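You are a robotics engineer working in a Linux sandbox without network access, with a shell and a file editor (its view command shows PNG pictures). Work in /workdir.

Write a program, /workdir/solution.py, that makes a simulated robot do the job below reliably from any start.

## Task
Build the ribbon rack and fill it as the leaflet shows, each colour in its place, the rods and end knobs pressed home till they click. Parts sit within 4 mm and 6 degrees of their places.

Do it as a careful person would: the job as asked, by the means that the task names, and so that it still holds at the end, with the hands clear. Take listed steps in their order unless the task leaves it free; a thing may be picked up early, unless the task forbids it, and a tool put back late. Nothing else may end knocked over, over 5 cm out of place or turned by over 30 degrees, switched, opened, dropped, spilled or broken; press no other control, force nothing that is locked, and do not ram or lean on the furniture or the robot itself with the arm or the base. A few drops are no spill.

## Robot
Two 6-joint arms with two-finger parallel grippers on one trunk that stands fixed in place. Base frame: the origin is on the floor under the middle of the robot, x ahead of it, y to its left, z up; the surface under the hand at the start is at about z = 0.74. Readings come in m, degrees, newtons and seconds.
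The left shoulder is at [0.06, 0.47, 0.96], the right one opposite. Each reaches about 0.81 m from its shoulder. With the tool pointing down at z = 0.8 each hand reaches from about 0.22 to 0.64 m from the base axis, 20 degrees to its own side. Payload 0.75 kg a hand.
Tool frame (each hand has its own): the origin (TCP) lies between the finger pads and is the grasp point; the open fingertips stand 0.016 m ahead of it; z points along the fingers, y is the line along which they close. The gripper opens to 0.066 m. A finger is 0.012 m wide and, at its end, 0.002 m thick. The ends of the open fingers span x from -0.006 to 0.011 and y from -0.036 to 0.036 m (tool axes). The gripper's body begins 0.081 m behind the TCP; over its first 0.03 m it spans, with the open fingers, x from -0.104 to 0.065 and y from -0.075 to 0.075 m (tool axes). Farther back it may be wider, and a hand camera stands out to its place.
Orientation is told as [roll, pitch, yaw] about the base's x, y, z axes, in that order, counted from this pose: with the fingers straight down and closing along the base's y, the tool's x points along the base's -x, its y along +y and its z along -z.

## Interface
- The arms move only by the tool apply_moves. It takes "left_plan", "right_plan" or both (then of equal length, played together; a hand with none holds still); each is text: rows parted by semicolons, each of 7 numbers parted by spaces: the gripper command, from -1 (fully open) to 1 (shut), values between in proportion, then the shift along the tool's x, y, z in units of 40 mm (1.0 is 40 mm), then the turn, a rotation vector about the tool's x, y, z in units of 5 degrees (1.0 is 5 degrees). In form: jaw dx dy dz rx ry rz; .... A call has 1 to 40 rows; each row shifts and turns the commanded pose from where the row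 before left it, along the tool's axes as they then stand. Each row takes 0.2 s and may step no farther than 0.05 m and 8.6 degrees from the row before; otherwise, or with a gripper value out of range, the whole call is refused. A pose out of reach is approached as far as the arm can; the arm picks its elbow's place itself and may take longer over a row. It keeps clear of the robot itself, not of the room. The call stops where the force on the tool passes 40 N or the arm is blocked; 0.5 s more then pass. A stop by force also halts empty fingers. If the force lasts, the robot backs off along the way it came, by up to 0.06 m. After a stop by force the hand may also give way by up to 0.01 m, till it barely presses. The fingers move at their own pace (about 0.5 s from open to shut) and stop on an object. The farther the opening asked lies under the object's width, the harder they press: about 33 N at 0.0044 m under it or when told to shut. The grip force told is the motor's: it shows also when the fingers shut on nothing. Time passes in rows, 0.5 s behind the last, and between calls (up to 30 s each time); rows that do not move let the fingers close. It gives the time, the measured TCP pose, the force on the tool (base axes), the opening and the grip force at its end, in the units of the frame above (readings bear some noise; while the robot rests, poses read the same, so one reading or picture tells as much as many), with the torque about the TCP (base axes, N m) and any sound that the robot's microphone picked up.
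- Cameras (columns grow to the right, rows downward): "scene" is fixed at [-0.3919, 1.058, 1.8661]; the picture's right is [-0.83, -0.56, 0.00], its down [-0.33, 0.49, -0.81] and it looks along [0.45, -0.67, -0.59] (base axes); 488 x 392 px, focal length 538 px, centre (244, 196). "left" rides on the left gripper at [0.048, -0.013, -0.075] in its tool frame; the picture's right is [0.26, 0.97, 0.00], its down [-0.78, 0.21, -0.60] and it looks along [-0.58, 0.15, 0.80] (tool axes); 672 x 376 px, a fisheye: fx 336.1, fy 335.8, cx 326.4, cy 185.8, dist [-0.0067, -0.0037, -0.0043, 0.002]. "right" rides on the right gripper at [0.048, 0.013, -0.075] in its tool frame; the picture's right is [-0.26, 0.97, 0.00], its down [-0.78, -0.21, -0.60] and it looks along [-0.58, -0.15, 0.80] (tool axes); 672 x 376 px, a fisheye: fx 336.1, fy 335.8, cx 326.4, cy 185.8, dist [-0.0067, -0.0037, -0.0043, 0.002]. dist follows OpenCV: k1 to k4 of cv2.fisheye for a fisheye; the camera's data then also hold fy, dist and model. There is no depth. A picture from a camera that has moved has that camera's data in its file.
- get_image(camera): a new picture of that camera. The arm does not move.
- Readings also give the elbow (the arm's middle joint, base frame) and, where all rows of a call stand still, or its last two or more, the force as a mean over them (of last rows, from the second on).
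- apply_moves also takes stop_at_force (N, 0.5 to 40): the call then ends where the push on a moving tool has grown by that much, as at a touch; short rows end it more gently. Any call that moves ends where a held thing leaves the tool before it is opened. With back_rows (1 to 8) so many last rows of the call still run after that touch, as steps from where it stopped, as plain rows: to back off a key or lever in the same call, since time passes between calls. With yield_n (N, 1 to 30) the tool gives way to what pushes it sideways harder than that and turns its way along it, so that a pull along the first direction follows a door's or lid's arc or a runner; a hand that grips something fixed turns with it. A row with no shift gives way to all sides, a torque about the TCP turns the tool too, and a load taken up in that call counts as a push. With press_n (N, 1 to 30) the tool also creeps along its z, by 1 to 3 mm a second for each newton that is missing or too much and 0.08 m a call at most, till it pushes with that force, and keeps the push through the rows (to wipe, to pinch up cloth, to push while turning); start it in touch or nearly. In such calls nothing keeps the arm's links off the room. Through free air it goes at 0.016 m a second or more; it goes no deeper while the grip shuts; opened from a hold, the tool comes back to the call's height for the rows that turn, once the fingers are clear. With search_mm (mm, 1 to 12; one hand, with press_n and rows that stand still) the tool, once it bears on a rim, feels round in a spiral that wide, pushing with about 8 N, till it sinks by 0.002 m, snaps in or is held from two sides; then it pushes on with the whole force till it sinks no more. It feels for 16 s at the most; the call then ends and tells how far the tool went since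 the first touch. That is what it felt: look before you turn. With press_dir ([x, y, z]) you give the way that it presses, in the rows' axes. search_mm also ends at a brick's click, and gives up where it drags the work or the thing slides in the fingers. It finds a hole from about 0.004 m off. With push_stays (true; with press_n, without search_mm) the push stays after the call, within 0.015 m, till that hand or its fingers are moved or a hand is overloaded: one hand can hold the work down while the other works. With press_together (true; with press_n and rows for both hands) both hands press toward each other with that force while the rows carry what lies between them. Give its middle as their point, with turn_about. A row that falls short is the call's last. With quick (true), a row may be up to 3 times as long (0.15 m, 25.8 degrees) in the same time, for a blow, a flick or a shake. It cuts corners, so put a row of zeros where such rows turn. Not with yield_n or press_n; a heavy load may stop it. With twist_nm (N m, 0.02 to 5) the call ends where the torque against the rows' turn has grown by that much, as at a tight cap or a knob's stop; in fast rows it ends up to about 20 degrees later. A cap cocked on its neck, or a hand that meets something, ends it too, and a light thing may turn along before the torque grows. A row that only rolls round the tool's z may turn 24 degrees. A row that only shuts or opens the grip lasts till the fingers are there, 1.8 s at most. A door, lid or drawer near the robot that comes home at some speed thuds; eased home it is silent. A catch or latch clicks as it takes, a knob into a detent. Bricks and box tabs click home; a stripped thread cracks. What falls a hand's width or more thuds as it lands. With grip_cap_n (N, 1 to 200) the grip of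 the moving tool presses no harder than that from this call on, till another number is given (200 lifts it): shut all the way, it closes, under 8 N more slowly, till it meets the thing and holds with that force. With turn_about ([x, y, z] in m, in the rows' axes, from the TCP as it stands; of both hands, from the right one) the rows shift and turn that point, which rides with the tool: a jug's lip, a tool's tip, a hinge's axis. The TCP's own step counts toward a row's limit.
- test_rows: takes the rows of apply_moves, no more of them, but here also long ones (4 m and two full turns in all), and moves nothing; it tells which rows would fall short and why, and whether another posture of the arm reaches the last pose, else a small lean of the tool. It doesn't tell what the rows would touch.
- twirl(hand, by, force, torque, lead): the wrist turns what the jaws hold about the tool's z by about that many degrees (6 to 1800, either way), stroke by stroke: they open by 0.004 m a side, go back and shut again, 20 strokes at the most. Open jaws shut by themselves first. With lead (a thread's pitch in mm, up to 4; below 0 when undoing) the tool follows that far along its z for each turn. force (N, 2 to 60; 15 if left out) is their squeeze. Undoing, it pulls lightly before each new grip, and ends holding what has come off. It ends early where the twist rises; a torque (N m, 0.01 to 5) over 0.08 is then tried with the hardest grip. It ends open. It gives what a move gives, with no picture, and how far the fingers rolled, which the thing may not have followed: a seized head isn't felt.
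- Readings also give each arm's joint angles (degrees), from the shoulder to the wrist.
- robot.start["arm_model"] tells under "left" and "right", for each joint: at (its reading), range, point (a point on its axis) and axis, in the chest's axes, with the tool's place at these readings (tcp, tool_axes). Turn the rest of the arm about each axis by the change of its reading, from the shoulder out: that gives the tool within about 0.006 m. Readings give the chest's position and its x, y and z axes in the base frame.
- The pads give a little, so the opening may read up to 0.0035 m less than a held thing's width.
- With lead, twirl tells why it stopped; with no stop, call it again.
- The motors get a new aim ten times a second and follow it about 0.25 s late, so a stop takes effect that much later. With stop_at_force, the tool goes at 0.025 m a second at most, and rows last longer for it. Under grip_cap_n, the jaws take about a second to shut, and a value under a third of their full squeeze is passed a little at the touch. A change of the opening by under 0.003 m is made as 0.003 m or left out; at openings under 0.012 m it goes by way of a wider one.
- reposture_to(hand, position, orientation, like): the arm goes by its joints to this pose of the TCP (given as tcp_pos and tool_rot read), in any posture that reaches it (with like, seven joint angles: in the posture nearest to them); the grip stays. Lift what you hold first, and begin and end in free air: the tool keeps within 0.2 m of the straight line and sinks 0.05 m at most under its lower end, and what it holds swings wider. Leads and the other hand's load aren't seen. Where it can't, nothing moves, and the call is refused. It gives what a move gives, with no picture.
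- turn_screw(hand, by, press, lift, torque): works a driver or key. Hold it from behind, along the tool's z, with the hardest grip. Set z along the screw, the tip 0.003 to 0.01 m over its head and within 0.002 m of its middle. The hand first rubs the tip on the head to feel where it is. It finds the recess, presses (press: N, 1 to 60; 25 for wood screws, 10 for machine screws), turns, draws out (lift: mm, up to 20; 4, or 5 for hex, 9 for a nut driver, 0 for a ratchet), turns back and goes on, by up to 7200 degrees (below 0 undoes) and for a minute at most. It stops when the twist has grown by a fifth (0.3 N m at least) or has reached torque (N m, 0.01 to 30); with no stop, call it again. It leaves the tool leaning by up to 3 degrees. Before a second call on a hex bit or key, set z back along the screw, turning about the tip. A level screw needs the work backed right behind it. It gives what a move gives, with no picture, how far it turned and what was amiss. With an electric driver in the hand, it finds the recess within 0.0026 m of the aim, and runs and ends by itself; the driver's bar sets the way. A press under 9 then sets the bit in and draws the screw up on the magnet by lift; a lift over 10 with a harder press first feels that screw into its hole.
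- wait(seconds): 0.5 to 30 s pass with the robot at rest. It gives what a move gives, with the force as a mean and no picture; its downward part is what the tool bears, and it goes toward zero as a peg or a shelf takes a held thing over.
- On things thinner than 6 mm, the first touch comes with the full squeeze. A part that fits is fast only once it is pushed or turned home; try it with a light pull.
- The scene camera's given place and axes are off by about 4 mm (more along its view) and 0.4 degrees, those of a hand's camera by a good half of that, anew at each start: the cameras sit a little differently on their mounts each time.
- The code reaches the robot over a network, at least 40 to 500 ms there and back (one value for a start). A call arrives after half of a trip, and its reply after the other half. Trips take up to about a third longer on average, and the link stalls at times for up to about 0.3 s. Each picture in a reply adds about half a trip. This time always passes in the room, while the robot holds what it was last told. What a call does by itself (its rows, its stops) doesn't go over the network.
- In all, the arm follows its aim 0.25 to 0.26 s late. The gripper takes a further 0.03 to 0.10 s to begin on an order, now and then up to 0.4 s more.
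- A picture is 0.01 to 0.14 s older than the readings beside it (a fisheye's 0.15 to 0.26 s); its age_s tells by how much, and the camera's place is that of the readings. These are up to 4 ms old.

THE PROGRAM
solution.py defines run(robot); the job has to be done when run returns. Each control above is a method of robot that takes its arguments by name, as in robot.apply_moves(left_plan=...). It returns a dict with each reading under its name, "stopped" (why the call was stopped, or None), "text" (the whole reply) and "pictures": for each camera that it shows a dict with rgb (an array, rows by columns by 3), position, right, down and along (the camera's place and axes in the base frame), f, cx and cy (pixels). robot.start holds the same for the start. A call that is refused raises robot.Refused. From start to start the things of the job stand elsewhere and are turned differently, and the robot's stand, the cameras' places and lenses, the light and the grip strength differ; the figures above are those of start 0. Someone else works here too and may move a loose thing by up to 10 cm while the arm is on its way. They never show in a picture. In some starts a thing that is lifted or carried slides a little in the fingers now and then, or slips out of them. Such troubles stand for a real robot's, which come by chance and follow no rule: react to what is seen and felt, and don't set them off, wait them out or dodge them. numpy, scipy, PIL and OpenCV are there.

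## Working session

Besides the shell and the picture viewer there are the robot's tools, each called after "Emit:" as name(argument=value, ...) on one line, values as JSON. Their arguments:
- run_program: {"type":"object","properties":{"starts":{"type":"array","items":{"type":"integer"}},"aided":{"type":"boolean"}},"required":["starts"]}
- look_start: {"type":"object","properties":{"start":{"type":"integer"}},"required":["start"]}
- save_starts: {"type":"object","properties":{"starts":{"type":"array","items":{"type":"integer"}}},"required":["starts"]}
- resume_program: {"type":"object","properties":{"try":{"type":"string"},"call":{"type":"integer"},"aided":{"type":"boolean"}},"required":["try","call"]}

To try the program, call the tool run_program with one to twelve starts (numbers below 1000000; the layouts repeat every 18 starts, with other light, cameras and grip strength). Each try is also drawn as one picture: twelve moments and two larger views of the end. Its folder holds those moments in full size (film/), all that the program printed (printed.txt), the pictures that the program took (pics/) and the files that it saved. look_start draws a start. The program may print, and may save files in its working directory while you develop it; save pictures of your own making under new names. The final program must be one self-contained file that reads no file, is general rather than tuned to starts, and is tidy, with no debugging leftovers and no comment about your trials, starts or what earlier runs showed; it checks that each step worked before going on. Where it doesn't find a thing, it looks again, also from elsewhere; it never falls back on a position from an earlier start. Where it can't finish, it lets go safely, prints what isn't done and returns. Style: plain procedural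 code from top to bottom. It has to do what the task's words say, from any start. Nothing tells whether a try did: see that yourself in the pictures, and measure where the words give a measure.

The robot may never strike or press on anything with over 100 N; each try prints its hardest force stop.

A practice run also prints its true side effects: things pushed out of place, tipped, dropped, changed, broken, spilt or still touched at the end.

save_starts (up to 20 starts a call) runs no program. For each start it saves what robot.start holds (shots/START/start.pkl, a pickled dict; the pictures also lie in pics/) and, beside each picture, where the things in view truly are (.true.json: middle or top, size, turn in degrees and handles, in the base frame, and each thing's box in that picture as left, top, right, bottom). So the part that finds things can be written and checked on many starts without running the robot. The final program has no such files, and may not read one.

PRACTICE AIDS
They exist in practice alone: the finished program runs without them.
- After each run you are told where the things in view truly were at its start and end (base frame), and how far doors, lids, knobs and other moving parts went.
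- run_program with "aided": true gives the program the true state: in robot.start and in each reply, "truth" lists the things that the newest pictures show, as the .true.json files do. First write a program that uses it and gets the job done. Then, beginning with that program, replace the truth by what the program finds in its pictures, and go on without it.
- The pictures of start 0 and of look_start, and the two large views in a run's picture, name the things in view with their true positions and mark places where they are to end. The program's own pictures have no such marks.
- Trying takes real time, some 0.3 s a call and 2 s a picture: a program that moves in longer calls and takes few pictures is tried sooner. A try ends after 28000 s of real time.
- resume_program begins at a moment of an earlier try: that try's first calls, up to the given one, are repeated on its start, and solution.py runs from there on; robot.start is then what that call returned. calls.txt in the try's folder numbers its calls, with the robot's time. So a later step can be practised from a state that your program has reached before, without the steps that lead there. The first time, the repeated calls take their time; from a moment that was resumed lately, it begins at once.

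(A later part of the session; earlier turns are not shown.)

```bash
cd /workdir/w; cat p4_find.py
```

```text
# ---------------------------------------------------------------- finding things

def footprints(group, T, eye, height, size, cell):
    """For each colour of some shapes that lie at T: where the eye sees it, cast on a level plane."""
    labels = np.zeros((size, size), np.uint8)
    colours = sorted({form["colour"] for form, _ in group})
    for form, place in group:
        for solid in form["solids"]:
            rays = apply(T @ place, solid["corners"]) - eye
            cast = eye[:2] + rays[:, :2] * (height - eye[2]) / np.minimum(rays[:, 2:], -0.02)
            corners = cv2.convexHull(((cast - T[:2, 3]) / cell + size // 2).astype(np.float32))
            cv2.fillConvexPoly(labels, (corners * 16).astype(np.int32), colours.index(form["colour"]) + 1, shift=4)
    return {colour: (labels == k + 1).astype(np.float32) for k, colour in enumerate(colours)}


def scan(view, group, rest, centre, reach, yaws, cell, known=()):
    """Slides and turns a group of shapes over the picture, as it lies level in a resting pose. Gives the
    best pose for each turn with its score (1 at the most), the best first. known: things that cover their places."""
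    eye = where(view["hand"] + " eye")[:3, 3]
    radius = max(np.linalg.norm(apply(place, solid["corners"]), axis=1).max()
                 for form, place in group for solid in form["solids"])
    half = int((radius * 1.3 + 0.012) / cell)
    steps = np.arange(-int(reach / cell) - half, int(reach / cell) + half + 1) * cell
    grid = np.stack(np.broadcast_arrays(centre[0] + steps, centre[1] + steps[:, None], rest[2, 3]), -1)
    pixels, shown = plane_pixels(view, grid)
    shown &= sample(paint(view, known, 2), pixels) < 0.5
    tints = tint(sample(view["image"], pixels)) - view["white"]
    evidence = {colour: ((2 * likeness(tints, colour) - 1) * shown).astype(np.float32)
                for colour in {form["colour"] for form, _ in group}}
    band = np.ones((2 * int(np.clip(radius / 12 / cell, 2, 3)) + 1,) * 2)
    results = []
    for yaw in yaws:
        T = pose(turn(Z, yaw), [centre[0], centre[1], 0]) @ rest
        scores = 0
        for colour, inside in footprints(group, T, eye, rest[2, 3], 2 * half + 1, cell).items():
            rim, around = inside - cv2.erode(inside, band), cv2.dilate(inside, band) - inside
            template = sum(share * mask / (mask.sum() + 1) for share, mask in ((0.3, inside), (0.3, rim), (-0.4, around)))
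            scores = scores + cv2.matchTemplate(evidence[colour], template, cv2.TM_CCORR) / len(evidence)
        _, score, _, (column, row) = cv2.minMaxLoc(scores)
        results.append((score, moved(T, [steps[column + half], steps[row + half], 0])))
    return sorted(results, key=lambda result: -result[0])


def seen(marks, name, share=0.6, count=12, kinds=(OUTLINE, HOLLOW, FAINT)):
    points, found = support(marks.get(name, NO_MARKS), kinds)
    return points >= count and found >= share


def save_filter():
    return snapshot(), world["cov"].copy(), {n: (t["parent"], t["lost"]) for n, t in things.items()}


def restore_filter(saved):
    world["cov"] = saved[1].copy()
    for name, (parent, lost) in saved[2].items():
        things[name].update(parent=parent, lost=lost)
    correct(saved[0], np.zeros(len(saved[1])))


def find_eye(view):
    """Finds how a camera sits on its hand by the fingers' outlines. Gives the share of them that was found."""
    hand, fits = view["hand"], []
    eye, fingers = hand + " eye", [f"{hand} finger {side}" for side in (-1, 1)]
    for step in np.ndindex(3, 3, 3):
        put(eye, hand, moved(MOUNT[hand], (np.array(step) - 1) * 3 * MM), spread(1.5, 0.2))
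        share = support(np.vstack(list(settle(view, fingers)[1].values())))[1]
        fits.append((share - apart(MOUNT[hand], things[eye]["pose"])[0] * 4, things[eye]["pose"]))
    share, T = max(fits, key=lambda option: option[0])
    put(eye, hand, pose(MOUNT[hand][:3, :3], T[:3, 3]), spread(0.8, 0.25))
    fit(view, fingers)
    view["fingers"] = paint(view, fingers, 5)
    return share


def freedom(name):
    """The frame, given in a thing's own, in whose xy plane it may slide: that of the pads, or the level."""
    if things[name]["parent"] in HANDS:
        return inverse(things[name]["pose"]) @ pose(turn(X, 90), [0.0025, 0, 0.008])
    return pose(where(name)[:3, :3].T)


def unsettle(name, mm, degrees):
    """Allows for a thing having slid."""
    A, tilt = adjoint(freedom(name)), degrees / 4 * (things[name]["parent"] in HANDS)
    loosen(name, A @ spread([mm, mm, 0], [tilt, tilt, degrees]) @ A.T)


def joined(marks):
    """The marks of several pictures, by thing."""
    return {name: np.vstack([one.get(name, NO_MARKS) for one in marks]) for name in things if any(name in one for one in marks)}


def fit_all(views, sought):
    for view in views:
        fit(view, sought)
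    return joined([view["marks"] for view in views])


def second_guess(views, name, before, sought, steps):
    """Tries whether a thing fits the pictures better some steps off (along, across and round), starting from
    the filter as it was before them. Gives the filter from which the better fit starts."""
    first, first_marks = save_filter(), [view["marks"] for view in views]
    shown = [[other for other in marks if riding(other, name)] for marks in first_marks]
    mm, degrees = (6, 12) if things[name]["parent"] in HANDS else (12, 4 if name in HOLDERS else 12)
    best = -np.inf, None
    for x, y, z in steps:
        restore_filter(before)
        F, marks = freedom(name), []
        things[name]["pose"] = things[name]["pose"] @ F @ shift(x * mm, y * mm, 0) @ pose(turn(Z, z * degrees)) @ inverse(F)
        unsettle(name, mm * 0.6, degrees * 0.6)
        for view, names in zip(views, shown):
            if names:
                world["cov"], found = settle(view, names)
                marks.append(found)
        score, share = agreement(joined(marks), name)
        if score > best[0]:
            best = score, things[name]["pose"]
        if share > 0.87 and score > 30:
            break
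    restore_filter(before)
    things[name]["pose"] = best[1]
    unsettle(name, mm * 0.6, degrees * 0.6)
    guess = save_filter()
    if agreement(fit_all(views, sought), name)[0] > max(0, agreement(joined(first_marks), name)[0]) * 1.1 + 8:
        return guess
    restore_filter(first)
    for view, marks in zip(views, first_marks):
        view["marks"] = marks
    return before


def follow(views, names):
    """Corrects the filter by some pictures, minding that these things may have slid. Gives the marks."""
    sought = list(dict.fromkeys(root(name) for name in names if not lost(name)))
    before = save_filter()
    marks = fit_all(views, sought)
    near = [(x, y, 0) for x in (0, -1, 1) for y in (0, -1, 1)] + [(0, 0, -1), (0, 0, 1)]
    far = [(x, y, z) for z in sorted(range(-8, 9), key=abs) for x, y in ((0, 0), (2, 0), (-2, 0), (0, 2), (0, -2))]
    for name in sought:
        for share, steps in [(0.8, near)] + [(0.65, far)] * (things[name]["parent"] in HANDS):
            if agreement(marks, name)[1] < share:
                before = second_guess(views, name, before, sought, steps)
                marks = joined([view["marks"] for view in views])
    return marks


HOLDERS = ("mat", "tray", "base")
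SPOOL_HOMES = [(x, y, 34) for x in (-98, 0, 98) for y in (84, 28, -28, -84)]
RODS, KNOBS, SPOOLS = ([f"{kind} {k + 1}" for k in range(n)] for kind, n in (("rod", 3), ("knob", 3), ("spool", 12)))
LEAFLET = [("red", "orange", "yellow", "green", "blue"), ("purple", "pink", "purple", "pink"), ("teal", "black", "teal")]
SPOOL_COLOURS = [colour for row in LEAFLET for colour in row]


def add_parts():
    """Enters all things, as not yet found, with the parts in their holders."""
    for name, form in (("mat", mat_shape()), ("tray", tray_shape()), ("base", base_shape()), ("bar", bar_shape()),
                       ("stand", stand_shape())):
        put(name, None, np.eye(4), spread(0, 0), form)
        things[name]["lost"] = True
    put("slab", None, np.eye(4), spread(0, 0), slab_shape())
    put("upright", "mat", shift(-0.3, -0.6, 7 + TENON), spread([0.5, 0.3, 0.1], [0.3, 0.1, 0.2]), upright_shape())
    for name, home, end in zip(RODS, ROD_HOMES, ROD_ENDS):
        put(name, "mat", shift(*home), spread([0.3, 0.7, 0.2], [0.2, 0, 0.3]), rod_shape(end))
    for name, home in zip(KNOBS, KNOB_HOMES):
        put(name, "mat", shift(*home), spread([0.3, 0.7, 0.2], [0.3, 0, 0.5]), knob_shape())
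    for name, home in zip(SPOOLS, SPOOL_HOMES):
        put(name, "tray", shift(*home), spread([0.3, 0.7, 0.2], [0.3, 0, 0.3]), spool_shape("ribbon"))


def read_colours(view):
    """Adds what the picture shows of each spool's colour to its votes."""
    camera = where(view["hand"] + " eye")
    for name in SPOOLS:
        T = where(name)
        up = unit((inverse(T) @ camera)[:3, 3] * [1, 0, 1])
        rim = np.array([turn(Y, a) @ up * SPOOL_RADIUS * MM + Y * y * MM for a in range(-40, 41, 10) for y in (-3, 0, 3)])
        pixels, shown = plane_pixels(view, apply(T, rim))
        tints = tint(sample(view["image"], pixels[shown])) - view["white"]
        votes = np.array([likeness(tints, colour).sum() for colour in SPOOL_COLOURS])
        things[name]["votes"] = things[name].get("votes", 0) + votes
    rows, columns = linear_sum_assignment([-np.sqrt(things[name]["votes"]) for name in SPOOLS])
    for row, column in zip(rows, columns):
        things[SPOOLS[row]]["shape"]["colour"] = SPOOL_COLOURS[column]
        things[SPOOLS[row]]["sure"] = things[SPOOLS[row]]["votes"][column] > max(8, 0.8 * things[SPOOLS[row]]["votes"].max())


def try_poses(view, name, candidates, cov):
    """Fits a thing to the picture from each of some poses in the room, and keeps the fit with the most
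    edge points found. A thing that is about where it was known to be corrects the arm's errors too."""
    eye, saved, best = view["hand"] + " eye", save_filter(), None
    for T in candidates:
        off = to_twist(inverse(where(name)) @ T)
        if lost(name) or off @ np.linalg.solve(doubt(name, eye) + cov(T) + spread(3, 2), off) > 16:
            put(name, None, T, cov(T))
        else:
            measure(name, eye, inverse(where(eye)) @ T, cov(T) + spread(3, 2))
        fit(view, [name])
        score = agreement(view["marks"], name)[0]
        if best is None or score > best[0]:
            best = score, view["marks"], save_filter()
        restore_filter(saved)
    restore_filter(best[2])
    view["marks"] = best[1]
    return saved


def level(mm, degrees, up=0.1, tilt=0.05):
    """The covariance of a thing that lies on something level, as a function of its pose."""
    return lambda T: spread([mm, mm, up], [tilt, tilt, degrees], T[:3, :3].T)


def find_holder(view, name, centre, yaws):
    """Looks for the mat, the tray or the base, with the parts that are on it."""
    parts = sorted(family(name)[1:], key=lambda part: on(name, part)[2, 3])
    group = [(things[one]["shape"], on(name, one)) for one in [name] + parts]
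    rest = pose(None, [0, 0, TABLE + BASE_SIZE[2] * MM * (name == "base")])
    T = scan(view, group, rest, centre, 0.2, yaws, 5 * MM)[0][1]
    T = scan(view, group, rest, T[:2, 3], 0.05, heading(T) + np.arange(-6, 7, 2), 3 * MM)[0][1]
    bare = name == "base" and not parts
    saved = try_poses(view, name, [T @ pose(turn(Z, yaw)) for yaw in ((0, 90, 180, 270) if bare else (0,))], level(8, 3))
    marks = view["marks"]
    shown = [part for part in parts if seen(marks, part, 0, 8)]
    if (seen(marks, name, 0.7, 50) and 2 * sum(seen(marks, part, 0.6, 8) for part in shown) >= len(shown)
            and (not bare or seen(marks, name, 0.6, 30, [HOLLOW]))):
        return True
    restore_filter(saved)
    return False


def rests(name):
    """The ways a part can lie on something level: its pose over that, and through how many degrees it may be turned."""
    if name == "bar":
        return [(shift(0, 0, BAR_FOOT), 180), (shift(0, 0, 7) @ pose(turn(Y, 90)), 360)]
    if name == "upright":
        return [(shift(0, 0, TENON), 360)] + [(shift(0, 0, UPRIGHT_HALF) @ pose(turn(X, a)), 360) for a in (90, -90)]
    if name in RODS:
        return [(shift(0, 0, 11.2) @ pose(turn(X, 3.5)), 360)]
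    radius, half = (SPOOL_RADIUS, SPOOL_WIDTH / 2) if name in SPOOLS else (KNOB_RADIUS, KNOB_HALF)
    flat = [(shift(0, 0, half) @ pose(turn(X, a)), 1) for a in ((90,) if name in SPOOLS else (90, -90))]
    return flat + [(shift(0, 0, radius), 180 if name in SPOOLS else 360)]


def ground(points):
    """The height of the table, or of the holder that lies on it, under the highest placed of some points."""
    height = TABLE
    for name in HOLDERS:
        plate = things[name]["shape"]["solids"][0]["corners"]
        local = apply(inverse(where(name)), points)
        if not lost(name) and ((local > plate.min(0)) & (local < plate.max(0)))[:, :2].all(1).any():
            height = max(height, apply(where(name), plate)[:, 2].max())
    return height


def find_loose(view, name, centre):
    """Looks for a part that lies about by itself."""
    things[name].update(parent=None, pose=where(name), lost=True)
    form, eye = things[name]["shape"], where(view["hand"] + " eye")[:3, 3]
    alike = [other for other, thing in things.items() if thing["shape"] and thing["shape"]["colour"] == form["colour"]
             and not lost(other) and other not in HOLDERS] + ["tray"] * (name == "bar")
    candidates = []
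    for rest, turns in rests(name):
        found = scan(view, [(form, np.eye(4))], moved(rest, Z * (TABLE + 4 * MM)), centre, 0.18, range(0, turns, 10),
                     2 * MM, alike)
        kept = []
        for score, T in found:
            if len(kept) < 3 and score > 0.1 and all(apart(T, other)[0] > 0.012 or apart(T, other)[1] > 25 for other in kept):
                kept.append(T)
        for T in kept:
            rise = ground(T[None, :3, 3]) - TABLE - 4 * MM
            candidates.append(moved(T, (eye - T[:3, 3]) * rise / (eye[2] - T[2, 3])))
    if not candidates:
        return False
    saved = try_poses(view, name, candidates, level(4, 6, 3, 6))
    if seen(view["marks"], name, 0.7, 14):
        return True
    restore_filter(saved)
    return False
```

```bash
cd /workdir/w; cat p5_move.py p6_plan.py
```

```text
# ---------------------------------------------------------------- moving
# A joint rests short of its command: it sags under the arm's weight, and friction holds it within a band.
# A second filter follows the commanded pose, the sags and the bands, and the commands lead by that lag.

LAG = np.array([-2.6, -1.5, -1.0, -1.0, 0.15, 1.04, 0.43, 0.16, 0.21, 0.13])     # four sags a metre, six bands
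LAG_SPREAD = np.array([0.35, 0.5, 2.0, 2.0, 0.03, 0.12, 0.07, 0.04, 0.04, 0.04])
AIM_NOISE = spread(0.55, 0.15)
STIFFNESS = np.array([2.8, 4.2, 4.0, 1.15, 2.7, 0.23])                           # N m a degree
OPEN = 66 * MM


class Trouble(Exception):
    """A step has not worked."""


def start_arms(robot):
    start_filter(robot.start)
    world.update(robot=robot, reply=robot.start)
    for hand, arm in arms.items():
        arm.update(opening=OPEN, ways=np.zeros(6), lag=LAG, weight=0, push=np.zeros(6), sighted=False,
                   lag_cov=np.diag(np.r_[np.zeros(6), LAG_SPREAD] ** 2))
        reset_aim(hand, resting_aim(hand), 0.7)


def joint_twists(hand, q):
    """The tool's twist in the room for a degree of each joint."""
    _, points, axes = links(hand, q)
    return np.column_stack([np.cross(points, axes), axes]).T * DEG


def lag_slopes(hand, q, ways):
    T, points, axes = links(hand, q)
    lever = np.einsum("ij,ij->i", np.cross(Z, T[:3, 3] - T[:3, 2] * 0.1 - points), axes)
    return np.hstack([np.diag(lever)[:, 1:5], np.diag(ways * [1, 0.2 + 1.8 * lever[1], 1, 1, 1, 1])])


def lag(hand, q, ways):
    """By how many degrees the commands lie ahead of the joints."""
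    arm = arms[hand]
    T = links(hand, q)[0]
    force = arm["push"][:3] + Z * arm["weight"]
    wrench = np.r_[force, np.cross(T[:3, 3], force) + arm["push"][3:]]
    return lag_slopes(hand, q, ways) @ arm["lag"] + wrench @ joint_twists(hand, q) / DEG / STIFFNESS


def push_with(hand, force=(0, 0, 0), point=(0, 0, 0), torque=(0, 0, 0)):
    """From now on the commands lead by as much as a hand needs for a force at a point of the room and a torque."""
    arms[hand]["push"] = np.r_[force, np.cross(point - where(hand)[:3, 3], force) + torque]


def resting_aim(hand):
    """The command that keeps an arm where it is."""
    q = joints_for(hand, arms[hand]["read"])
    return links(hand, q + lag(hand, q, np.zeros(6)))[0]


def reset_aim(hand, T, share):
    """Takes T for the commanded pose, give or take a share of the bands and sags."""
    arm = arms[hand]
    q = joints_for(hand, T)
    A = joint_twists(hand, q) * share * (arm["lag"][4:] + 0.4)
    arm.update(aim=T, lag_cov=block_diag(A @ A.T, arm["lag_cov"][6:, 6:]))


def learn_lag(hand, before):
    """Corrects the lags by the joints that have clearly moved the way they were led."""
    arm = arms[hand]
    q = joints_for(hand, arm["read"])
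    ahead = joints_for(hand, arm["aim"]) - q - lag(hand, q, np.zeros(6))
    beyond = abs(ahead) > lag(hand, q, np.ones(6)) - lag(hand, q, np.zeros(6)) + 0.2
    led = (arm["ways"] != 0) & ((abs(q - before) > 0.4) | arm["far"])
    arm["ways"], led = np.where(beyond & ~led, np.sign(ahead), arm["ways"]), led | beyond
    if not led.any():
        return
    to_joints = np.linalg.inv(joint_twists(hand, q))
    A = np.hstack([-to_joints, lag_slopes(hand, q, arm["ways"])])[led]
    noise = to_joints @ adjoint(arm["read"])
    noise = (noise @ AIM_NOISE @ noise.T + np.eye(6) * 0.06 ** 2)[np.ix_(led, led)]
    cov = arm["lag_cov"] + np.diag(np.r_[np.zeros(6), LAG_SPREAD * 0.06] ** 2)
    A0 = adjoint(arm["read"])
    cov[:6, :6] += A0 @ spread(0.1, 0.02) @ A0.T
    miss = (joints_for(hand, arm["aim"]) - q - lag(hand, q, arm["ways"]))[led]
    if miss @ np.linalg.solve(A @ cov @ A.T + noise, miss) > 30:
        cov[:6, :6] += A0 @ spread(2, 0.4) @ A0.T
    gain = cov @ A.T @ np.linalg.inv(A @ cov @ A.T + noise)
    change = gain @ miss
    arm.update(aim=from_twist(change[:6]) @ arm["aim"], lag=arm["lag"] + change[6:], lag_cov=cov - gain @ A @ cov)


def reading_for(hand, T):
    """What the readings say when the tool is truly at T."""
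    distance, angle = apart(where(hand), T)
    T = T @ from_twist(-to_twist(things[hand]["pose"]) * np.exp(-(distance + angle * 0.003) / 0.06))
    read = T
    for _ in range(3):
        read = read @ inverse(true_tool(hand, read)[0]) @ T
    return read


def line(A, B, step=30, twist=5):
    """Poses on the straight way from A to B, one for each row; step in mm, twist in degrees."""
    distance, angle = apart(A, B)
    count = int(max(distance / (step * MM), angle / twist)) + 1
    return [blend(A, B, (k + 1) / count) for k in range(count)]


def sweep(hand, A, B):
    """Poses on the way from A to B by the joints."""
    a, b = joints_for(hand, A), joints_for(hand, B)
    poses = [links(hand, a + (b - a) * part)[0] for part in np.linspace(0, 1, 7)]
    distance, angle = np.sum([apart(P, Q) for P, Q in zip(poses, poses[1:])], axis=0)
    count = int(max(distance / 0.04, angle / 7.5)) + 1
    return [links(hand, a + (b - a) * (k + 1) / count)[0] for k in range(count - 1)] + [B]


def rows_for(hand, path, opening):
    """The rows that take the tool along a path of true poses."""
    arm, rows = arms[hand], []
    reached, ways, run = joints_for(hand, arm["read"]), np.zeros(6), np.zeros(6)
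    for T in path:
        q = joints_for(hand, reading_for(hand, T))
        step = np.where(abs(q - reached) > 0.05, q - reached, 0)
        run = np.where(step * run < 0, step, run + step)
        ways, reached = np.sign(run), reached + step
        for aim in line(arm["aim"], links(hand, q + lag(hand, q, ways))[0], 49, 8.4):
            rows.append(np.r_[1 - 2 * opening / OPEN, to_twist(inverse(arm["aim"]) @ aim) / np.repeat([0.04, 5 * DEG], 3)])
            arm["aim"] = aim
    arm.update(ways=np.where(abs(run) > 0.5, ways, 0), far=abs(run) > 2)
    return rows


def held_by(hand):
    return next((name for name, thing in things.items() if thing["parent"] == hand and not name.startswith(hand)), None)


def listen(reply):
    sounds = " ".join(line for line in reply["text"].split("\n") if line.startswith("heard"))
    world["clicked"] = world.get("clicked") or "snap" in sounds or "click" in sounds
    return reply


def take_reply(reply):
    world["reply"] = listen(reply)
    for hand in HANDS:
        note_pose(hand, read_pose(reply, hand))
        note_gap(hand, reply[hand + "_finger_gap"])


def drive(paths, openings=None, rest=2, free=True, **options):
    """Takes the hands along their paths of true poses. free: they are not meant to touch anything."""
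    plans, before = {}, {hand: joints_for(hand, arms[hand]["read"]) for hand in paths}
    for hand, path in paths.items():
        arms[hand]["opening"] = (openings or {}).get(hand, arms[hand]["opening"])
        plans[hand] = rows_for(hand, path, arms[hand]["opening"])
    count = max(len(rows) for rows in plans.values()) + rest
    for hand, rows in plans.items():
        rows += [np.r_[1 - 2 * arms[hand]["opening"] / OPEN, np.zeros(6)]] * (count - len(rows))
    for first in range(0, count, 40):
        texts = {hand + "_plan": "; ".join(" ".join(f"{value:.6f}" for value in row) for row in rows[first:first + 40])
                 for hand, rows in plans.items()}
        take_reply(world["robot"].apply_moves(**texts, **options))
        stopped, cut_short = world["reply"]["stopped"], any("out of reach" in key for key in world["reply"])
        for hand in HANDS:
            if stopped:
                reset_aim(hand, arms[hand]["read"], 0.7)
            elif cut_short and hand in paths:
                reset_aim(hand, resting_aim(hand), 4)
            name = held_by(hand)
            if name and arms[hand]["gap"] < 5 * MM:
                things[name].update(parent=None, pose=where(name), lost=True)
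                arms[hand]["weight"] = 0
                raise Trouble(f"the {name} has slipped from the fingers")
        if stopped:
            raise Trouble(f"a move was stopped: {stopped}")
        if cut_short:
            return
    for hand in paths:
        if free:
            learn_lag(hand, before[hand])


def move(hand, T, step=30, **options):
    drive({hand: line(where(hand), T, step, min(5, step / 2))}, **options)


def grip(hand, opening, rest=3):
    drive({hand: []}, {hand: opening}, rest)


def snap(hand):
    view = make_view(hand, listen(world["robot"].get_image(camera=hand))["pictures"][hand])
    if not arms[hand]["sighted"]:
        arms[hand]["sighted"] = find_eye(view) > 0.9
    return view


def look(hand, sought=()):
    return follow([snap(hand)], sought)


def tool_pose(p, yaw=0, pitch=0):
    """A pose with the fingers down, then swung forward by pitch and turned by yaw."""
    return pose(turn(Z, yaw) @ turn(Y, -pitch) @ DOWN, p)


# ---------------------------------------------------------------- free space

def depths(solid, points):
    """About how far points, in a solid's frame, lie outside it."""
    if "planes" in solid:
        return (points @ solid["planes"].T - solid["offsets"]).max(1)
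    along = (points - solid["start"]) @ solid["axis"]
    across = np.linalg.norm(points - solid["start"] - np.outer(along, solid["axis"]), axis=1)
    return np.maximum(across - solid["radius"], np.maximum(-along, along - solid["length"]))


def skin(form):
    """Points spread over a shape's surface."""
    if "skin" not in form:
        found = []
        for solid in form["solids"]:
            cell, corners = np.clip(solid["reach"] / 6, 4 * MM, 14 * MM), solid["corners"]
            parts = np.linspace(0, 1, int(2 * solid["reach"] / cell) + 2)[:, None, None, None]
            points = np.vstack([corners, (corners[:, None] * parts + corners * (1 - parts)).reshape(-1, 3)])
            points = points[depths(solid, points) > -MM]
            found.append(points[np.unique((points / cell).round(), axis=0, return_index=True)[1]])
        form["skin"] = np.vstack(found)
    return form["skin"]


def solids_of(parts):
    """The solids of some shapes at their poses, each with the room's pose in its frame; their middles and reaches."""
    found = [(solid, inverse(T), apply(T, solid["centre"])) for form, T in parts for solid in form["solids"]]
    return found, np.array([middle for _, _, middle in found]), np.array([solid["reach"] for solid, _, _ in found])


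def obstacles(hand, but=()):
    """The solids that a hand has to keep clear of."""
    return solids_of([(thing["shape"], where(name)) for name, thing in things.items()
                      if thing["shape"] and not lost(name) and not riding(name, hand) and name not in but])


def hand_points(hand, opening, loaded=False):
    """Points of a hand and, if loaded, of what it holds, in the tool's frame."""
    points = [skin(things[hand]["shape"])]
    points += [skin(things[f"{hand} finger {side}"]["shape"]) + Y * side * opening / 2 for side in (-1, 1)]
    points += [apply(thing["pose"], skin(thing["shape"])) for name, thing in things.items()
               if loaded and thing["parent"] == hand and not name.startswith(hand)]
    return np.vstack(points)


def clearance(points, around, enough=0.03, floor=TABLE):
    """How far points of the room stay from the table and from some obstacles, up to enough."""
    solids, middles, reaches = around
    least = min(enough, points[:, 2].min() - floor)
    outside = np.maximum(np.maximum(points.min(0) - middles, middles - points.max(0)), 0)
    for k in np.flatnonzero(np.linalg.norm(outside, axis=1) < reaches + enough):
        least = min(least, depths(solids[k][0], apply(solids[k][1], points)).min())
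    return least


def arm_gap(hand, T, other_tool):
    """The distance between the middle lines of the two forearms and wrists, with the tools at these poses."""
    lines, parts = [], np.linspace(0, 1, 8)[:, None]
    for one, P in ((hand, T), (OTHER[hand], other_tool)):
        elbow, wrist = links(one, joints_for(one, P))[1][2:4]
        lines.append(np.vstack([wrist + (end - wrist) * parts for end in (elbow, apply(P, -0.08 * Z))]))
    return np.linalg.norm(lines[0][:, None] - lines[1], axis=2).min()


def raised(hand, T, height):
    """A pose lifted to a height, and drawn toward the shoulder where the arm needs that."""
    T = moved(T, Z * max(0, height - T[2, 3]))
    inward = unit((shoulder(hand) - T[:3, 3]) * [1, 1, 0])
    return next((P for P in (moved(T, inward * k * 0.01) for k in range(20)) if ease(hand, P) > 2), T)


def route(hand, T, opening):
    """The lowest path to a pose that keeps well clear of everything."""
    here, around = where(hand), obstacles(hand)
    points, best = hand_points(hand, opening, True), None
    away = []
    if not held_by(hand) and clearance(apply(here, points), around) < 6 * MM:
        away = [P for P in line(here, here @ shift(0, 0, -35), 18) if ease(hand, P) > -4]
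        here = away[-1] if away else here
    wanted = min([0.02] + [clearance(apply(P, points), around) - 2 * MM for P in (here, T)])
    gap = min([0.165] + [arm_gap(hand, P, where(OTHER[hand])) - 5 * MM for P in (here, T)])
    for height in (0, 0.86, 0.91, 0.96, 1.01, 1.06)[3 * any(map(lost, HOLDERS)):]:
        over = [raised(hand, P, height) if P[2, 3] < height else P for P in (here, T)]
        path = sweep(hand, *over)
        path = line(here, over[0], 35) * (over[0] is not here) + path + line(over[1], T, 35) * (over[1] is not T)
        checks = [blend(A, B, part) for A, B in zip([here] + path, path) for part in (0.5, 1)]
        spare = min(clearance(apply(P, points), around) - min(0.02, wanted + 0.15 * min(apart(P, here)[0], apart(P, T)[0]))
                    for P in checks)
        spare = min([spare] + [(arm_gap(hand, P, where(OTHER[hand])) - gap) / 2 for P in path])
        if best is None or spare > best[0]:
            best = spare, path
        if spare >= 0:
            break
    return away + best[1]


def travel(goals, openings=None):
    """Takes hands to their goals through free space."""
    openings = openings or {}
    drive({hand: route(hand, T, max(arms[hand]["gap"], openings.get(hand, 0))) for hand, T in goals.items()}, openings)
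    for hand, T in goals.items():
        if apart(where(hand), T)[0] > 0.03:
            raise Trouble(f"the {hand} hand has not got where it should")


def make_room(hand):
    """Takes a hand up to its own side."""
    T = tool_pose([0.3, -0.36 * SIDE[hand], 1.03], 20 * SIDE[hand], 10)
    if apart(where(hand), T)[0] > 0.03:
        travel({hand: T})


def clear_way(hand, T):
    """Takes the other hand away if it is near the way to a pose."""
    if min(arm_gap(hand, P, where(OTHER[hand])) for P in sweep(hand, where(hand), T)[1:] + [T]) < 0.2:
        make_room(OTHER[hand])


def gaze(target, distance, azimuth, slant):
    """The tool's pose at which its camera has a target in the clear part of its picture."""
    R = tool_pose(target, azimuth, slant - 27)
    return R @ pose(None, -turn(Y, -27) @ Z * distance) @ shift(-48, 0, 75)


def bearing(hand, point):
    """The direction in which a point lies from a hand's shoulder."""
    way = point - shoulder(hand)
    return np.arctan2(way[1], way[0]) / DEG


def hand_solids(hand, G, opening):
    """A hand's solids as obstacles, with its tool at G."""
    parts = [(things[hand]["shape"], G)]
    parts += [(things[f"{hand} finger {side}"]["shape"], G @ pose(None, Y * side * opening / 2)) for side in (-1, 1)]
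    return solids_of(parts)


def in_the_way(eye, target, around):
    """Whether an obstacle stands between an eye and a point, some way short of that point."""
    ray, length = unit(target - eye)[None], np.linalg.norm(target - eye) - 0.035
    return any(crosses(solid, apply(T, eye), ray @ T[:3, :3].T, np.array([length]))[0] for solid, T, _ in around[0])


def plan_gaze(hand, target, distance, azimuth, slant, other_tools=()):
    """A pose with a clear view of a target, near to the wanted one. other_tools: where the other hand will be."""
    other = OTHER[hand]
    groups = [obstacles(hand, [name for name in things if other_tools and riding(name, other)])]
    groups += [hand_solids(other, T, OPEN) for T in other_tools]
    points, best = hand_points(hand, arms[hand]["gap"], True), (0, None)
    for cost, further, swung, tilted in sorted((further / 0.5 + abs(swung) / 200 + abs(tilted) / 120, further, swung, tilted)
                                               for further in (0, 0.05, 0.11) for swung in range(-90, 91, 15)
                                               for tilted in (-30, -15, 0, 12)):
        T = gaze(target, distance + further, azimuth + swung, slant + tilted)
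        worth = min(ease(hand, T) / 15, 1) * np.exp(-cost)
        if worth > best[0]:
            worth *= min([(clearance(apply(T, points), group, 0.05) - 0.02) / 0.03 for group in groups]
                         + [(arm_gap(hand, T, P) - 0.16) / 0.05 for P in other_tools])
        if worth > best[0]:
            worth *= 0.3 if any(in_the_way(apply(T, [0.048, 0, -0.075]), target, group) for group in groups) else 1
            best = max(best, (worth, T), key=lambda option: option[0])
    if best[1] is None:
        raise Trouble(f"the {hand} hand finds no place to look from")
    return best[1]
```

```bash
cd /workdir/w; cat p7_grasp.py p8_job.py
```

```text
# ---------------------------------------------------------------- grasps
# A grasp is the tool's pose in a part's frame. A style is a grasp with the part's width there and a cost;
# it stands for all the grasps that the part's symmetries make of it.

ROLLS = [pose(turn(Y, angle)) for angle in range(0, 360, 10)]
RELEASE = 10 * MM      # by so much the fingers open to let go


def style(place, yaw, lean, depth, width, cost, side=np.eye(4), play=17, last=True):
    """place: the point between the pads, in mm; depth: how far that lies ahead of the TCP; last: the part may
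    be put in its place by this grasp."""
    G = shift(*place) @ side @ tool_pose((0, 0, 0), yaw, lean) @ shift(-2.5, 0, -depth)
    return {"grasp": G, "width": width * MM, "opening": min(OPEN, (width + play) * MM), "cost": cost + depth / 80, "last": last}


def styles(name):
    """The ways to hold a part, those that put it in its place first, and its symmetries."""
    if name in SPOOLS:
        return ([style((0, 0, 0), 90, lean, depth, 55.4, abs(lean - 15) / 200)
                 for lean, depth in ((0, 1), (12, 1), (22, 1), (22, 6), (45, 11), (60, 11))],
                ROLLS + [R @ pose(turn(X, 180)) for R in ROLLS])
    if name in KNOBS:
        return [style((0, -1, 0), yaw, lean, depth, 25.6, abs(lean - 35) / 300) for yaw in (90, -90)
                for lean, depth in ((0, 11), (20, 8), (20, 12), (35, 8), (35, 13), (50, 10), (50, 14))], ROLLS
    if name in RODS:
        end = ROD_ENDS[RODS.index(name)]
        return ([style((0, -18, 0), 90, lean, depth, 11.4, abs(35 - lean) / 200) for lean, depth in ((20, 8), (35, 9), (50, 11))]
                + [style((0, -4, 0), -90, lean, depth, 21.4, 0, last=False) for lean, depth in ((0, 5), (15, 5), (30, 7), (15, 10))]
                + [style((0, -s, 0), yaw, lean, depth, 11.4, abs(30 - lean) / 200, last=False) for s in (37, end - 37)
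                   for yaw in (90, -90) for lean, depth in ((0, 11), (20, 11), (35, 6))]), ROLLS
    if name == "upright":
        return [style((12, 0, 85), 0, lean, 3, 18.8, abs(lean - 25) / 200, play=26)
                for lean in (0, 15, 25, 35, 45)], [np.eye(4)]
    return ([style((0, -56, 0), 90, lean, 8, 13.8, max(0, lean - 20) / 50) for lean in (0, 12, 24, 37)]
            + [style((0, y, 0), 90, lean, 8, 13.8, 0, last=False) for y, leans in
               ((-56, (-15, 50)), (0, (0, 20, 40)), (56, (-45, -30, -15, 0, 15, 30))) for lean in leans]
            + [style((0, y, 0), yaw, lean, depth, 13.8, depth / 20 - 0.5, pose(turn(Y, 90)), play, False)
               for y in (-24, 24) for yaw in (90, -90) for lean in (0, 20, 40) for depth, play in ((11, 12), (14.5, 9))]
            ), [np.eye(4), pose(turn(Z, 180))]


def merit(hand, T, points, around):
    """From below 0 (not possible) to 1: how well a tool pose, and the way to it along the fingers, suits a hand."""
    eased = ease(hand, T)
    if eased > 0:
        eased = min(eased, ease(hand, T @ shift(0, 0, -50)) + 5)
    if eased <= 0:
        return -1
    clear = min(clearance(apply(T @ shift(0, 0, -back), points), around, 0.012) + back * 0.1 * MM for back in (0, 20, 45))
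    roots = clearance(apply(T, points[points[:, 2] < -0.03]), around)
    return min(eased / 30, 1) ** 0.5 * np.clip(min((clear - 0.5 * MM) / (4 * MM), (roots - 4 * MM) / (12 * MM)), -1, 1)


def grasp_options(hand, name, T, ways, play=OPEN):
    """For each of some styles, with the part at T and the fingers open by no more than some play: its merit
    and its best grasp."""
    before = {key: things[name][key] for key in ("parent", "pose")}
    things[name].update(parent=None, pose=T)
    around, beside = (obstacles(hand, family(OTHER[hand]) + but) for but in ([], [name]))
    things[name].update(before)
    options, symmetries = [], styles(name)[1]
    for way in ways:
        points, shut = (hand_points(hand, gap) for gap in (min(way["opening"], way["width"] + play), way["width"]))
        best = -1, way["grasp"]
        for G in sorted((S @ way["grasp"] for S in symmetries), key=lambda G: (T @ G)[2, 2]):
            most = np.exp(-way["cost"] - 0.4 * (1 + (T @ G)[2, 2]))
            if most > best[0] and (T @ G)[2, 2] < -0.2:
                worth = min(merit(hand, T @ G, points, around), clearance(apply(T @ G, shut), beside, 4 * MM) / (4 * MM) + 0.1)
                best = max(best, (most * worth, G), key=lambda option: option[0])
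        options.append(dict(way, merit=best[0], grasp=best[1]))
    return options


def wrist_of(G):
    return G[:3, 3] - G[:3, 2] * HAND_LENGTH


def meeting(grasps):
    """The best pose in the air for a part that both hands hold by these grasps, and its merit."""
    across = unit(wrist_of(grasps["right"]) - wrist_of(grasps["left"]))
    normal = unit(np.cross(grasps["left"][:3, 2] + grasps["right"][:3, 2], across))
    own = np.column_stack([np.cross(across, normal), across, normal])
    level = np.column_stack([-Z, -Y, np.cross(Z, Y)])
    poses = [pose(turn(Y, -ahead) @ turn(Z, yaw) @ turn(X, bank) @ level @ own.T, [x, 0, 0.99])
             for x in (0.33, 0.39) for ahead in (0, 25) for yaw in (-30, 0, 30) for bank in (-15, 15)]
    merits = [min(ease(hand, T @ G @ shift(0, 0, -back)) for hand, G in grasps.items() for back in (0, 70)) for T in poses]
    return poses[int(np.argmax(merits))], max(merits) / 30


def plan_passing(name, giver, starts, ends, least):
    """The best way, if better than least, to pass a part from one of some grasps to one of some others."""
    taker, up, best = OTHER[giver], pose(None, 2 * Z), (least, None)
    for a in sorted(starts, key=lambda way: -way["merit"]):
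        around = hand_solids(giver, up @ a["grasp"], a["width"] + 0.008)
        for b in sorted(ends, key=lambda way: -way["merit"]):
            points = hand_points(taker, b["opening"])
            most = 0.6 * min(a["merit"], b["merit"]) + 0.05 * (a["merit"] + b["merit"])
            for G in (S @ b["grasp"] for S in styles(name)[1][::2 if name != "bar" else 1]):
                if (most <= best[0] or min(a["merit"], b["merit"]) <= 0 or G[:3, 2] @ a["grasp"][:3, 2] < -0.5
                        or np.linalg.norm(wrist_of(G) - wrist_of(a["grasp"])) < 0.19):
                    continue
                clear = clearance(apply(up @ G, points), around)
                bodies = clearance(apply(up @ G, points[points[:, 2] < -0.04]), around, 0.05)
                worth = most * min(1, clear / (5 * MM), (bodies - 0.01) / 0.03)
                if worth > best[0]:
                    T, room = meeting({giver: a["grasp"], taker: G})
                    if worth * min(room, 1) > best[0]:
                        best = worth * min(room, 1), [(giver, a, a["grasp"], None), (taker, dict(b, grasp=G), b["grasp"], T)]
    return best


def plan_carry(name, goal, hands):
    """How to get a part to its goal in one of these hands: a list of steps, each a hand, a style with the
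    grasp to take, the grasp as it is counted from then on, and the pose at which the part is passed over.
    Also gives whether these steps get that far; if not, they only change the hold on the part."""
    ways, holder = styles(name)[0], things[name]["parent"]
    ends = {hand: grasp_options(hand, name, goal, [way for way in ways if way["last"]], RELEASE) for hand in hands}
    if holder in HANDS:
        gap = arms[holder]["gap"]
        held = {"grasp": on(name, holder), "width": gap, "opening": min(OPEN, gap + RELEASE), "cost": 0, "merit": 1}
        starts = {holder: [held], OTHER[holder]: []}
        direct = [(holder, held, grasp_options(holder, name, goal, [held])[0])] * (holder in hands)
    else:
        starts = {hand: grasp_options(hand, name, where(name), ways) for hand in HANDS}
        direct = [(hand, a, b) for hand in hands for a, b in zip(starts[hand], ends[hand])]
    best = max([(0.02, None)] + [(min(a["merit"], b["merit"]), [(hand, a, b["grasp"], None)]) for hand, a, b in direct],
               key=lambda plan: plan[0])
    for taker in hands if best[0] < 0.3 else ():
        best = max(best, plan_passing(name, OTHER[taker], starts[OTHER[taker]], ends[taker], best[0]), key=lambda plan: plan[0])
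    if best[1]:
        return best[1], True
    if holder in HANDS:
        best = plan_passing(name, holder, [held], [dict(way, merit=np.exp(-way["cost"])) for way in ways], 0.02)
    else:
        best = max([best] + [(a["merit"], [(hand, a, a["grasp"], None)]) for hand in HANDS for a in starts[hand]],
                   key=lambda plan: plan[0])
    if not best[1]:
        raise Trouble(f"there is no way to carry the {name}")
    return best[1], False


def plan_brace(spot, other_tool):
    """The left tool's pose on the upright at which its shut fingertips bear on the back, at or near a spot.
    other_tool: where the right hand will be."""
    U, points = where("upright"), hand_points("left", 0)
    around = obstacles("left", family("right") + ["upright"])
    other = hand_solids("right", other_tool, arms["right"]["gap"])
    plate, roots, best = things["upright"]["shape"]["solids"][0], points[points[:, 2] < -0.03], (0, None)
    for lower in (0, 0.02, 0.04, 0.06):
        for yaw in range(-135, -29, 15):
            for lean in (45, 55, 65, 75):
                T = tool_pose((0, 0, 0), yaw, lean)
                turned = apply(T, points)
                tip = turned[np.argmin(turned[:, 1] + 9 * (points[:, 2] < 0.01))]
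                T = moved(T, np.array([spot[0], UPRIGHT_HALF * MM, spot[2] - lower]) - tip)
                most = np.exp(-abs(yaw + 90) / 300 - lower / 0.04)
                if most > best[0] and spot[2] - lower > 0.025:
                    worth = min(merit("left", U @ T, points, around), depths(plate, apply(T, roots)).min() / 0.02,
                                (clearance(apply(U @ T, roots), other, 0.06) - 0.01) / 0.03)
                    best = max(best, (most * worth, T), key=lambda option: option[0])
    if best[1] is None:
        raise Trouble("the left hand cannot get behind the upright")
    return best[1]


# ---------------------------------------------------------------- looking round

def nearest_hand(point):
    """The hand that looks at a point best: an empty one, and the nearer."""
    return min(HANDS, key=lambda hand: np.linalg.norm(shoulder(hand) - point) + 0.3 * bool(held_by(hand)))


def view_of(point, distance, swung=0, hand=None):
    """Takes a picture of a point from above. Gives it unfitted."""
    hand = hand or nearest_hand(point)
    clear_way(hand, gaze(point, distance, bearing(hand, point) + swung, 35))
    T = plan_gaze(hand, point, distance, bearing(hand, point) + swung, 35)
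    travel({hand: T}, {} if held_by(hand) else {hand: OPEN})
    return snap(hand)


def survey():
    """Finds the mat, the tray and the base, and reads the spools' colours."""
    spots = {"left": np.array([0.45, 0.26, TABLE]), "right": np.array([0.45, -0.38, TABLE])}
    for number, (azimuth, slant) in enumerate(((0, 27), (-25, 35), (25, 35), (0, 15), (-45, 40), (45, 40))):
        if number >= 3 and not lost("mat") and not lost("tray") and all(things[name]["sure"] for name in SPOOLS):
            break
        travel({hand: gaze(spots[hand], 0.42, azimuth, slant) for hand in HANDS})
        for hand, name, middle in (("left", "mat", -0.1 * Y), ("right", "tray", 0 * Y)):
            view = snap(hand)
            if seen(follow([view], [name]), name, 0.7, 30) or find_holder(view, name, spots[hand] - middle, range(-30, 31, 5)):
                spots[hand] = apply(where(name), middle)
                if name == "tray":
                    read_colours(view)
    if lost("mat") or lost("tray"):
        raise Trouble("the mat or the tray is not in sight")
    world["middle"] = (apply(where("mat"), -0.0965 * Y) + where("tray")[:3, 3]) / 2
    put("stand", None, pose(None, world["middle"]), spread(0, 0))
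    things["base"]["pose"] = pose(None, world["middle"])
    things["bar"]["pose"] = where("mat") @ shift(*BAR_HOME)
    locate("base")
    compare_arms()
    locate("bar")


def compare_arms():
    """Lets both hands find the base, which tells how the arms stand to each other."""
    for hand in HANDS:
        at = arms[hand]["at"]
        world["cov"][at, at][10:13, 10:13] += np.eye(3) * (5 * MM) ** 2
    for hand in sorted(HANDS, key=lambda hand: hand != nearest_hand(where("base")[:3, 3])):
        for swung in (0, 25, -25):
            spot = where("base")[:3, 3]
            if find_holder(view_of(spot, 0.33, swung, hand), "base", spot, heading(where("base")) + np.arange(-10, 11, 5)):
                break


def recognise(view, name, spot):
    """Whether a picture shows a thing: where it was, in its holder that has been moved, or by itself."""
    carrier = root(name)
    follow([view], [name])
    if carrier in HOLDERS and (lost(name) or agreement(view["marks"], carrier)[1] < 0.7 or carrier not in view["marks"]):
        bare = carrier == "base" and family("base") == ["base"]
        yaws = range(0, 180, 6) if bare else heading(where(carrier)) + np.arange(-45, 46, 5)
        if not find_holder(view, carrier, spot + where(carrier)[:3, 3] - where(name)[:3, 3], yaws):
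            return False
    if name in HOLDERS or (not lost(name) and seen(view["marks"], name, 0.7, 10)):
        return True
    return find_loose(view, name, spot)


def locate(name):
    """Finds a thing: looks where it last was, from several sides, and then all over the table."""
    last = where(name)[:3, 3]
    last = np.array([np.clip(last[0], 0.3, 0.62), last[1], min(last[2], TABLE + 0.03)])
    others = sorted((world["middle"] + [x, y, 0] for x in (-0.08, 0.1) for y in (-0.5, -0.3, -0.1, 0.1, 0.3, 0.5)),
                    key=lambda spot: np.linalg.norm(spot - last))
    big = name in HOLDERS or name == "upright"
    for spot, swung in [(last, 0), (last, 40), (last, -40)] + [(spot, 0) for spot in others]:
        if not recognise(view_of(spot, 0.38 if big else 0.3, swung), name, spot):
            continue
        spot = where(name)[:3, 3]
        for swung in (-30, 30):
            if recognise(view_of(spot, 0.33 if big else 0.2, swung), name, spot) and np.linalg.norm(where(name)[:3, 3] - spot) < 0.02:
                return
    raise Trouble(f"the {name} is not in sight")


# ---------------------------------------------------------------- placing the base
# The base is drawn over the table, till both arms reach all of the rack.

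BRIDGE = BASE_SIZE[1] - SLOT_Y - SLOT_HALF
DRAG, DRAG_RADIUS = 8.0, 0.09      # the base's friction in N, and its lever about the middle
PINCH_TWIST = 27                   # by so many degrees the fingers turn on the base before it turns with them


def rack_ease(B):
    """How easily the arms reach the farthest places of a rack whose base lies at B, and the nearest past the slab."""
    needs = [("left", [tool_pose((0.026, 0.075, 0.09), 0, lean) for lean in (15, 30, 45)])]
    for x, z in ((-0.058, 0.045), (0.087, 0.115)):
        needs.append(("left", [tool_pose((x, 0.097, z), yaw, lean) for yaw in (-60, -75, -90) for lean in (45, 55)]))
        needs.append(("right", [pose(turn(Y, -roll), (x, 0.046, z)) @ tool_pose((0, 0, 0), 90, 22) for roll in (0, 20, 40)]))
    nearest = apply(B, np.array([BAR_X, BAR_Y - BAR_LEGS, 0]) * MM)[0] / MM
    return min([nearest - 230] + [max(ease(hand, B @ T) for T in poses) for hand, poses in needs])


def level_pose(x, y, yaw):
    return pose(turn(Z, yaw), [x, y, TABLE + BASE_SIZE[2] * MM])


def slide_path(corners):
    """Poses of the base, close together, along a line through some (x, y, yaw)."""
    path = []
    for a, b in zip(corners, corners[1:]):
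        count = int(max(np.hypot(*np.subtract(b, a)[:2]) / 0.01, abs(b[2] - a[2]) / 5)) + 1
        path += [level_pose(*values) for values in np.linspace(a, b, count + 1)[1:]]
    return path


def plan_slide():
    """The way to a pose of the base at which the rack is in easy reach."""
    B, middle = where("base"), world["middle"]
    here = np.array([B[0, 3], B[1, 3], heading(B)])
    points = skin(things["base"]["shape"])
    points = points[(points[:, 2] < -0.015) & (abs(points[:, :2]) > [0.115, 0.105]).any(1)]
    around = obstacles("base", family("left") + family("right"))

    def room(T):
        return clearance(apply(moved(T, Z * 0.002), points), around, 0.02, 0)

    goals = [(x, y, yaw) for x in middle[0] + np.arange(-0.085, 0.021, 0.015) for y in middle[1] + np.arange(-0.07, 0.071, 0.01)
             for yaw in range(-20, 21, 10)]
    worths = [min(rack_ease(level_pose(*goal)), 32) - 40 * np.hypot(*(goal - here)[:2]) - abs(goal[2]) / 10
              - abs(wrap(goal[2] - here[2])) / 20 - 1500 * max(0, 0.014 - room(level_pose(*goal))) for goal in goals]
    goal = np.array(goals[int(np.argmax(worths))])
    if 60 < here[2] - goal[2] or here[2] - goal[2] < -130:
        here[2] = here[2] % 360
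    ways = [[here, goal]]
    ways += [[here, (x, y, here[2]), (x, y, goal[2]), goal] for x in middle[0] - np.array([0.03, 0.06])
             for y in middle[1] + np.arange(-0.03, 0.031, 0.01)]
    paths = [slide_path(corners) for corners in ways]
    return max(paths, key=lambda path: min(0.012, *map(room, path[2:] + path[-1:])) - len(path) * 2e-4)


def bridge_grips():
    """The ways to pinch the strip between the base's slot and its edge."""
    middle = (SLOT_Y + SLOT_HALF + BASE_SIZE[1]) / 2
    return [style((SLOT_X + x, middle, -8), yaw, lean, 8, BRIDGE, abs(lean - 25) / 100 + abs(x) / 150, play=7)
            for lean in (-20, 0, 15, 30, 45) for yaw in (0, 180) for x in (0, -25, 25)]


def drag_to(hand, goal):
    """Draws the base a short way, leading by the force and the torque that its friction takes."""
    B, G = where("base"), on("base", hand)
    twist = to_twist(inverse(B) @ goal)
    drag = unit([twist[0], twist[1], twist[5] * DRAG_RADIUS]) * DRAG
    push_with(hand, B[:3, :2] @ drag[:2], B[:3, 3], Z * drag[2] * DRAG_RADIUS)
    arms[hand]["weight"] = 2
    hand_over("base", hand)
    try:
        drive({hand: [T @ G for T in line(B, goal, 6, 2.5)]}, rest=1, free=False)
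    finally:
        push_with(hand)
        things["base"].update(parent=None, pose=where("base"))
    if not find_pinched(hand) or apart(where("base"), goal)[0] > 0.05:
        raise Trouble("the base has not followed the hand")
    log("   drag", tw(on("base", hand)).round(1), "short", tw(inverse(where("base")) @ goal).round(1), "base", tw(where("base")).round(1), "T", world["reply"][hand + "_wrist_torque"], "gap %.1f" % (arms[hand]["gap"] / MM))


def find_pinched(hand):
    """Looks how the base has turned between the fingers."""
    B, pinch = where("base"), on("base", hand)[:3, 3]
    turned = [B @ pose(turn(Z, angle), pinch) @ pose(None, -pinch) for angle in (0, -7, 7, -14, 14)]
    things["base"]["lost"], view = True, snap(hand)
    try_poses(view, "base", [level_pose(*T[:2, 3], heading(T)) for T in turned], level(3, 3, 0.5, 0.5))
    return seen(view["marks"], "base", 0.65, 40)


def release_base(hand, way):
    """Turns the fingers square to the slot again, so that they cannot jam in it, and takes them out."""
    arms[hand]["weight"] = 0
    reset_aim(hand, arms[hand]["aim"], 1.5)
    for _ in range(3):
        G = pose(way["grasp"][:3, :3], on("base", hand)[:3, 3])
        drive({hand: line(where(hand), where("base") @ G, 6, 4)}, free=False)
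        if arms[hand]["gap"] < way["width"] + MM:
            break
        find_pinched(hand)
    log("   release", tw(on("base", hand)).round(1), "gap %.1f" % (arms[hand]["gap"] / MM))
    grip(hand, max(way["opening"], arms[hand]["gap"] + 4 * MM))
    move(hand, where(hand) @ shift(0, 0, -45), 8)
    put("base", None, level_pose(*where("base")[:2, 3], heading(where("base"))), spread([2, 2, 0.1], [0.05, 0.05, 1]))


def slide_base(path):
    """Draws the base along as much of a path as one hand can follow."""
    options, around = [], obstacles("base", family("left") + family("right"))
    yawed = np.cumsum([wrap(heading(B) - heading(A)) for A, B in zip([where("base")] + path, path)])
    for hand in HANDS:
        for way in bridge_grips():
            G, points = way["grasp"], hand_points(hand, way["opening"])
            tools = [B @ pose(turn(Z, np.clip(yaw, -PINCH_TWIST, PINCH_TWIST)) @ G[:3, :3], G[:3, 3]) for B, yaw in zip(path, yawed)]
            eases = np.minimum.accumulate([min(ease(hand, where("base") @ G @ shift(0, 0, -back)) for back in (0, 30))]
                                          + [min(ease(hand, T), ease(hand, B @ G)) for B, T in zip(path, tools)])
            count = 0
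            while count < len(path) and eases[count + 1] > 8 and clearance(apply(tools[count], points), around) > 4 * MM:
                count += 1
            options.append((count + min(eases[count], 20) / 5 - 4 * way["cost"], count, hand, way))
    _, count, hand, way = max(options, key=lambda option: option[0])
    if count < 1:
        raise Trouble("no hand reaches the base's slot")
    log("   slide", hand, count, "of", len(path), tw(way["grasp"]).round())
    make_room(OTHER[hand])
    travel({hand: raised(hand, where("base") @ way["grasp"], TABLE + 0.1)}, {hand: way["opening"]})
    for back in (28, 0):
        unsettle("base", 2, 1)
        marks = look(hand, ["base"])
        if not seen(marks, "base", 0.65, 60) or not seen(marks, "base", 0.4, 30, [HOLLOW]):
            raise Trouble("the base is not where it was")
        move(hand, where("base") @ way["grasp"] @ shift(0, 0, -back), 15 if back else 6)
    try:
        grip(hand, 0, 4)
        if abs(arms[hand]["gap"] - way["width"] + MM) > 3 * MM:
            raise Trouble("the base is not between the fingers")
        for last in list(range(4, count - 1, 5)) + [count - 1]:
            drag_to(hand, path[last])
    finally:
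        release_base(hand, way)
    for name in HOLDERS:
        unsettle(name, 3, 1)
    look(hand, ["base"])


def place_base():
    for attempt in range(8):
        if rack_ease(where("base")) > (22 if attempt < 3 else 14) and abs(heading(where("base"))) < 30:
            return
        try:
            slide_base(plan_slide())
        except Trouble as trouble:
            print(f"base: {trouble}")
            locate("base")
    raise Trouble("the base would not come within reach")
```

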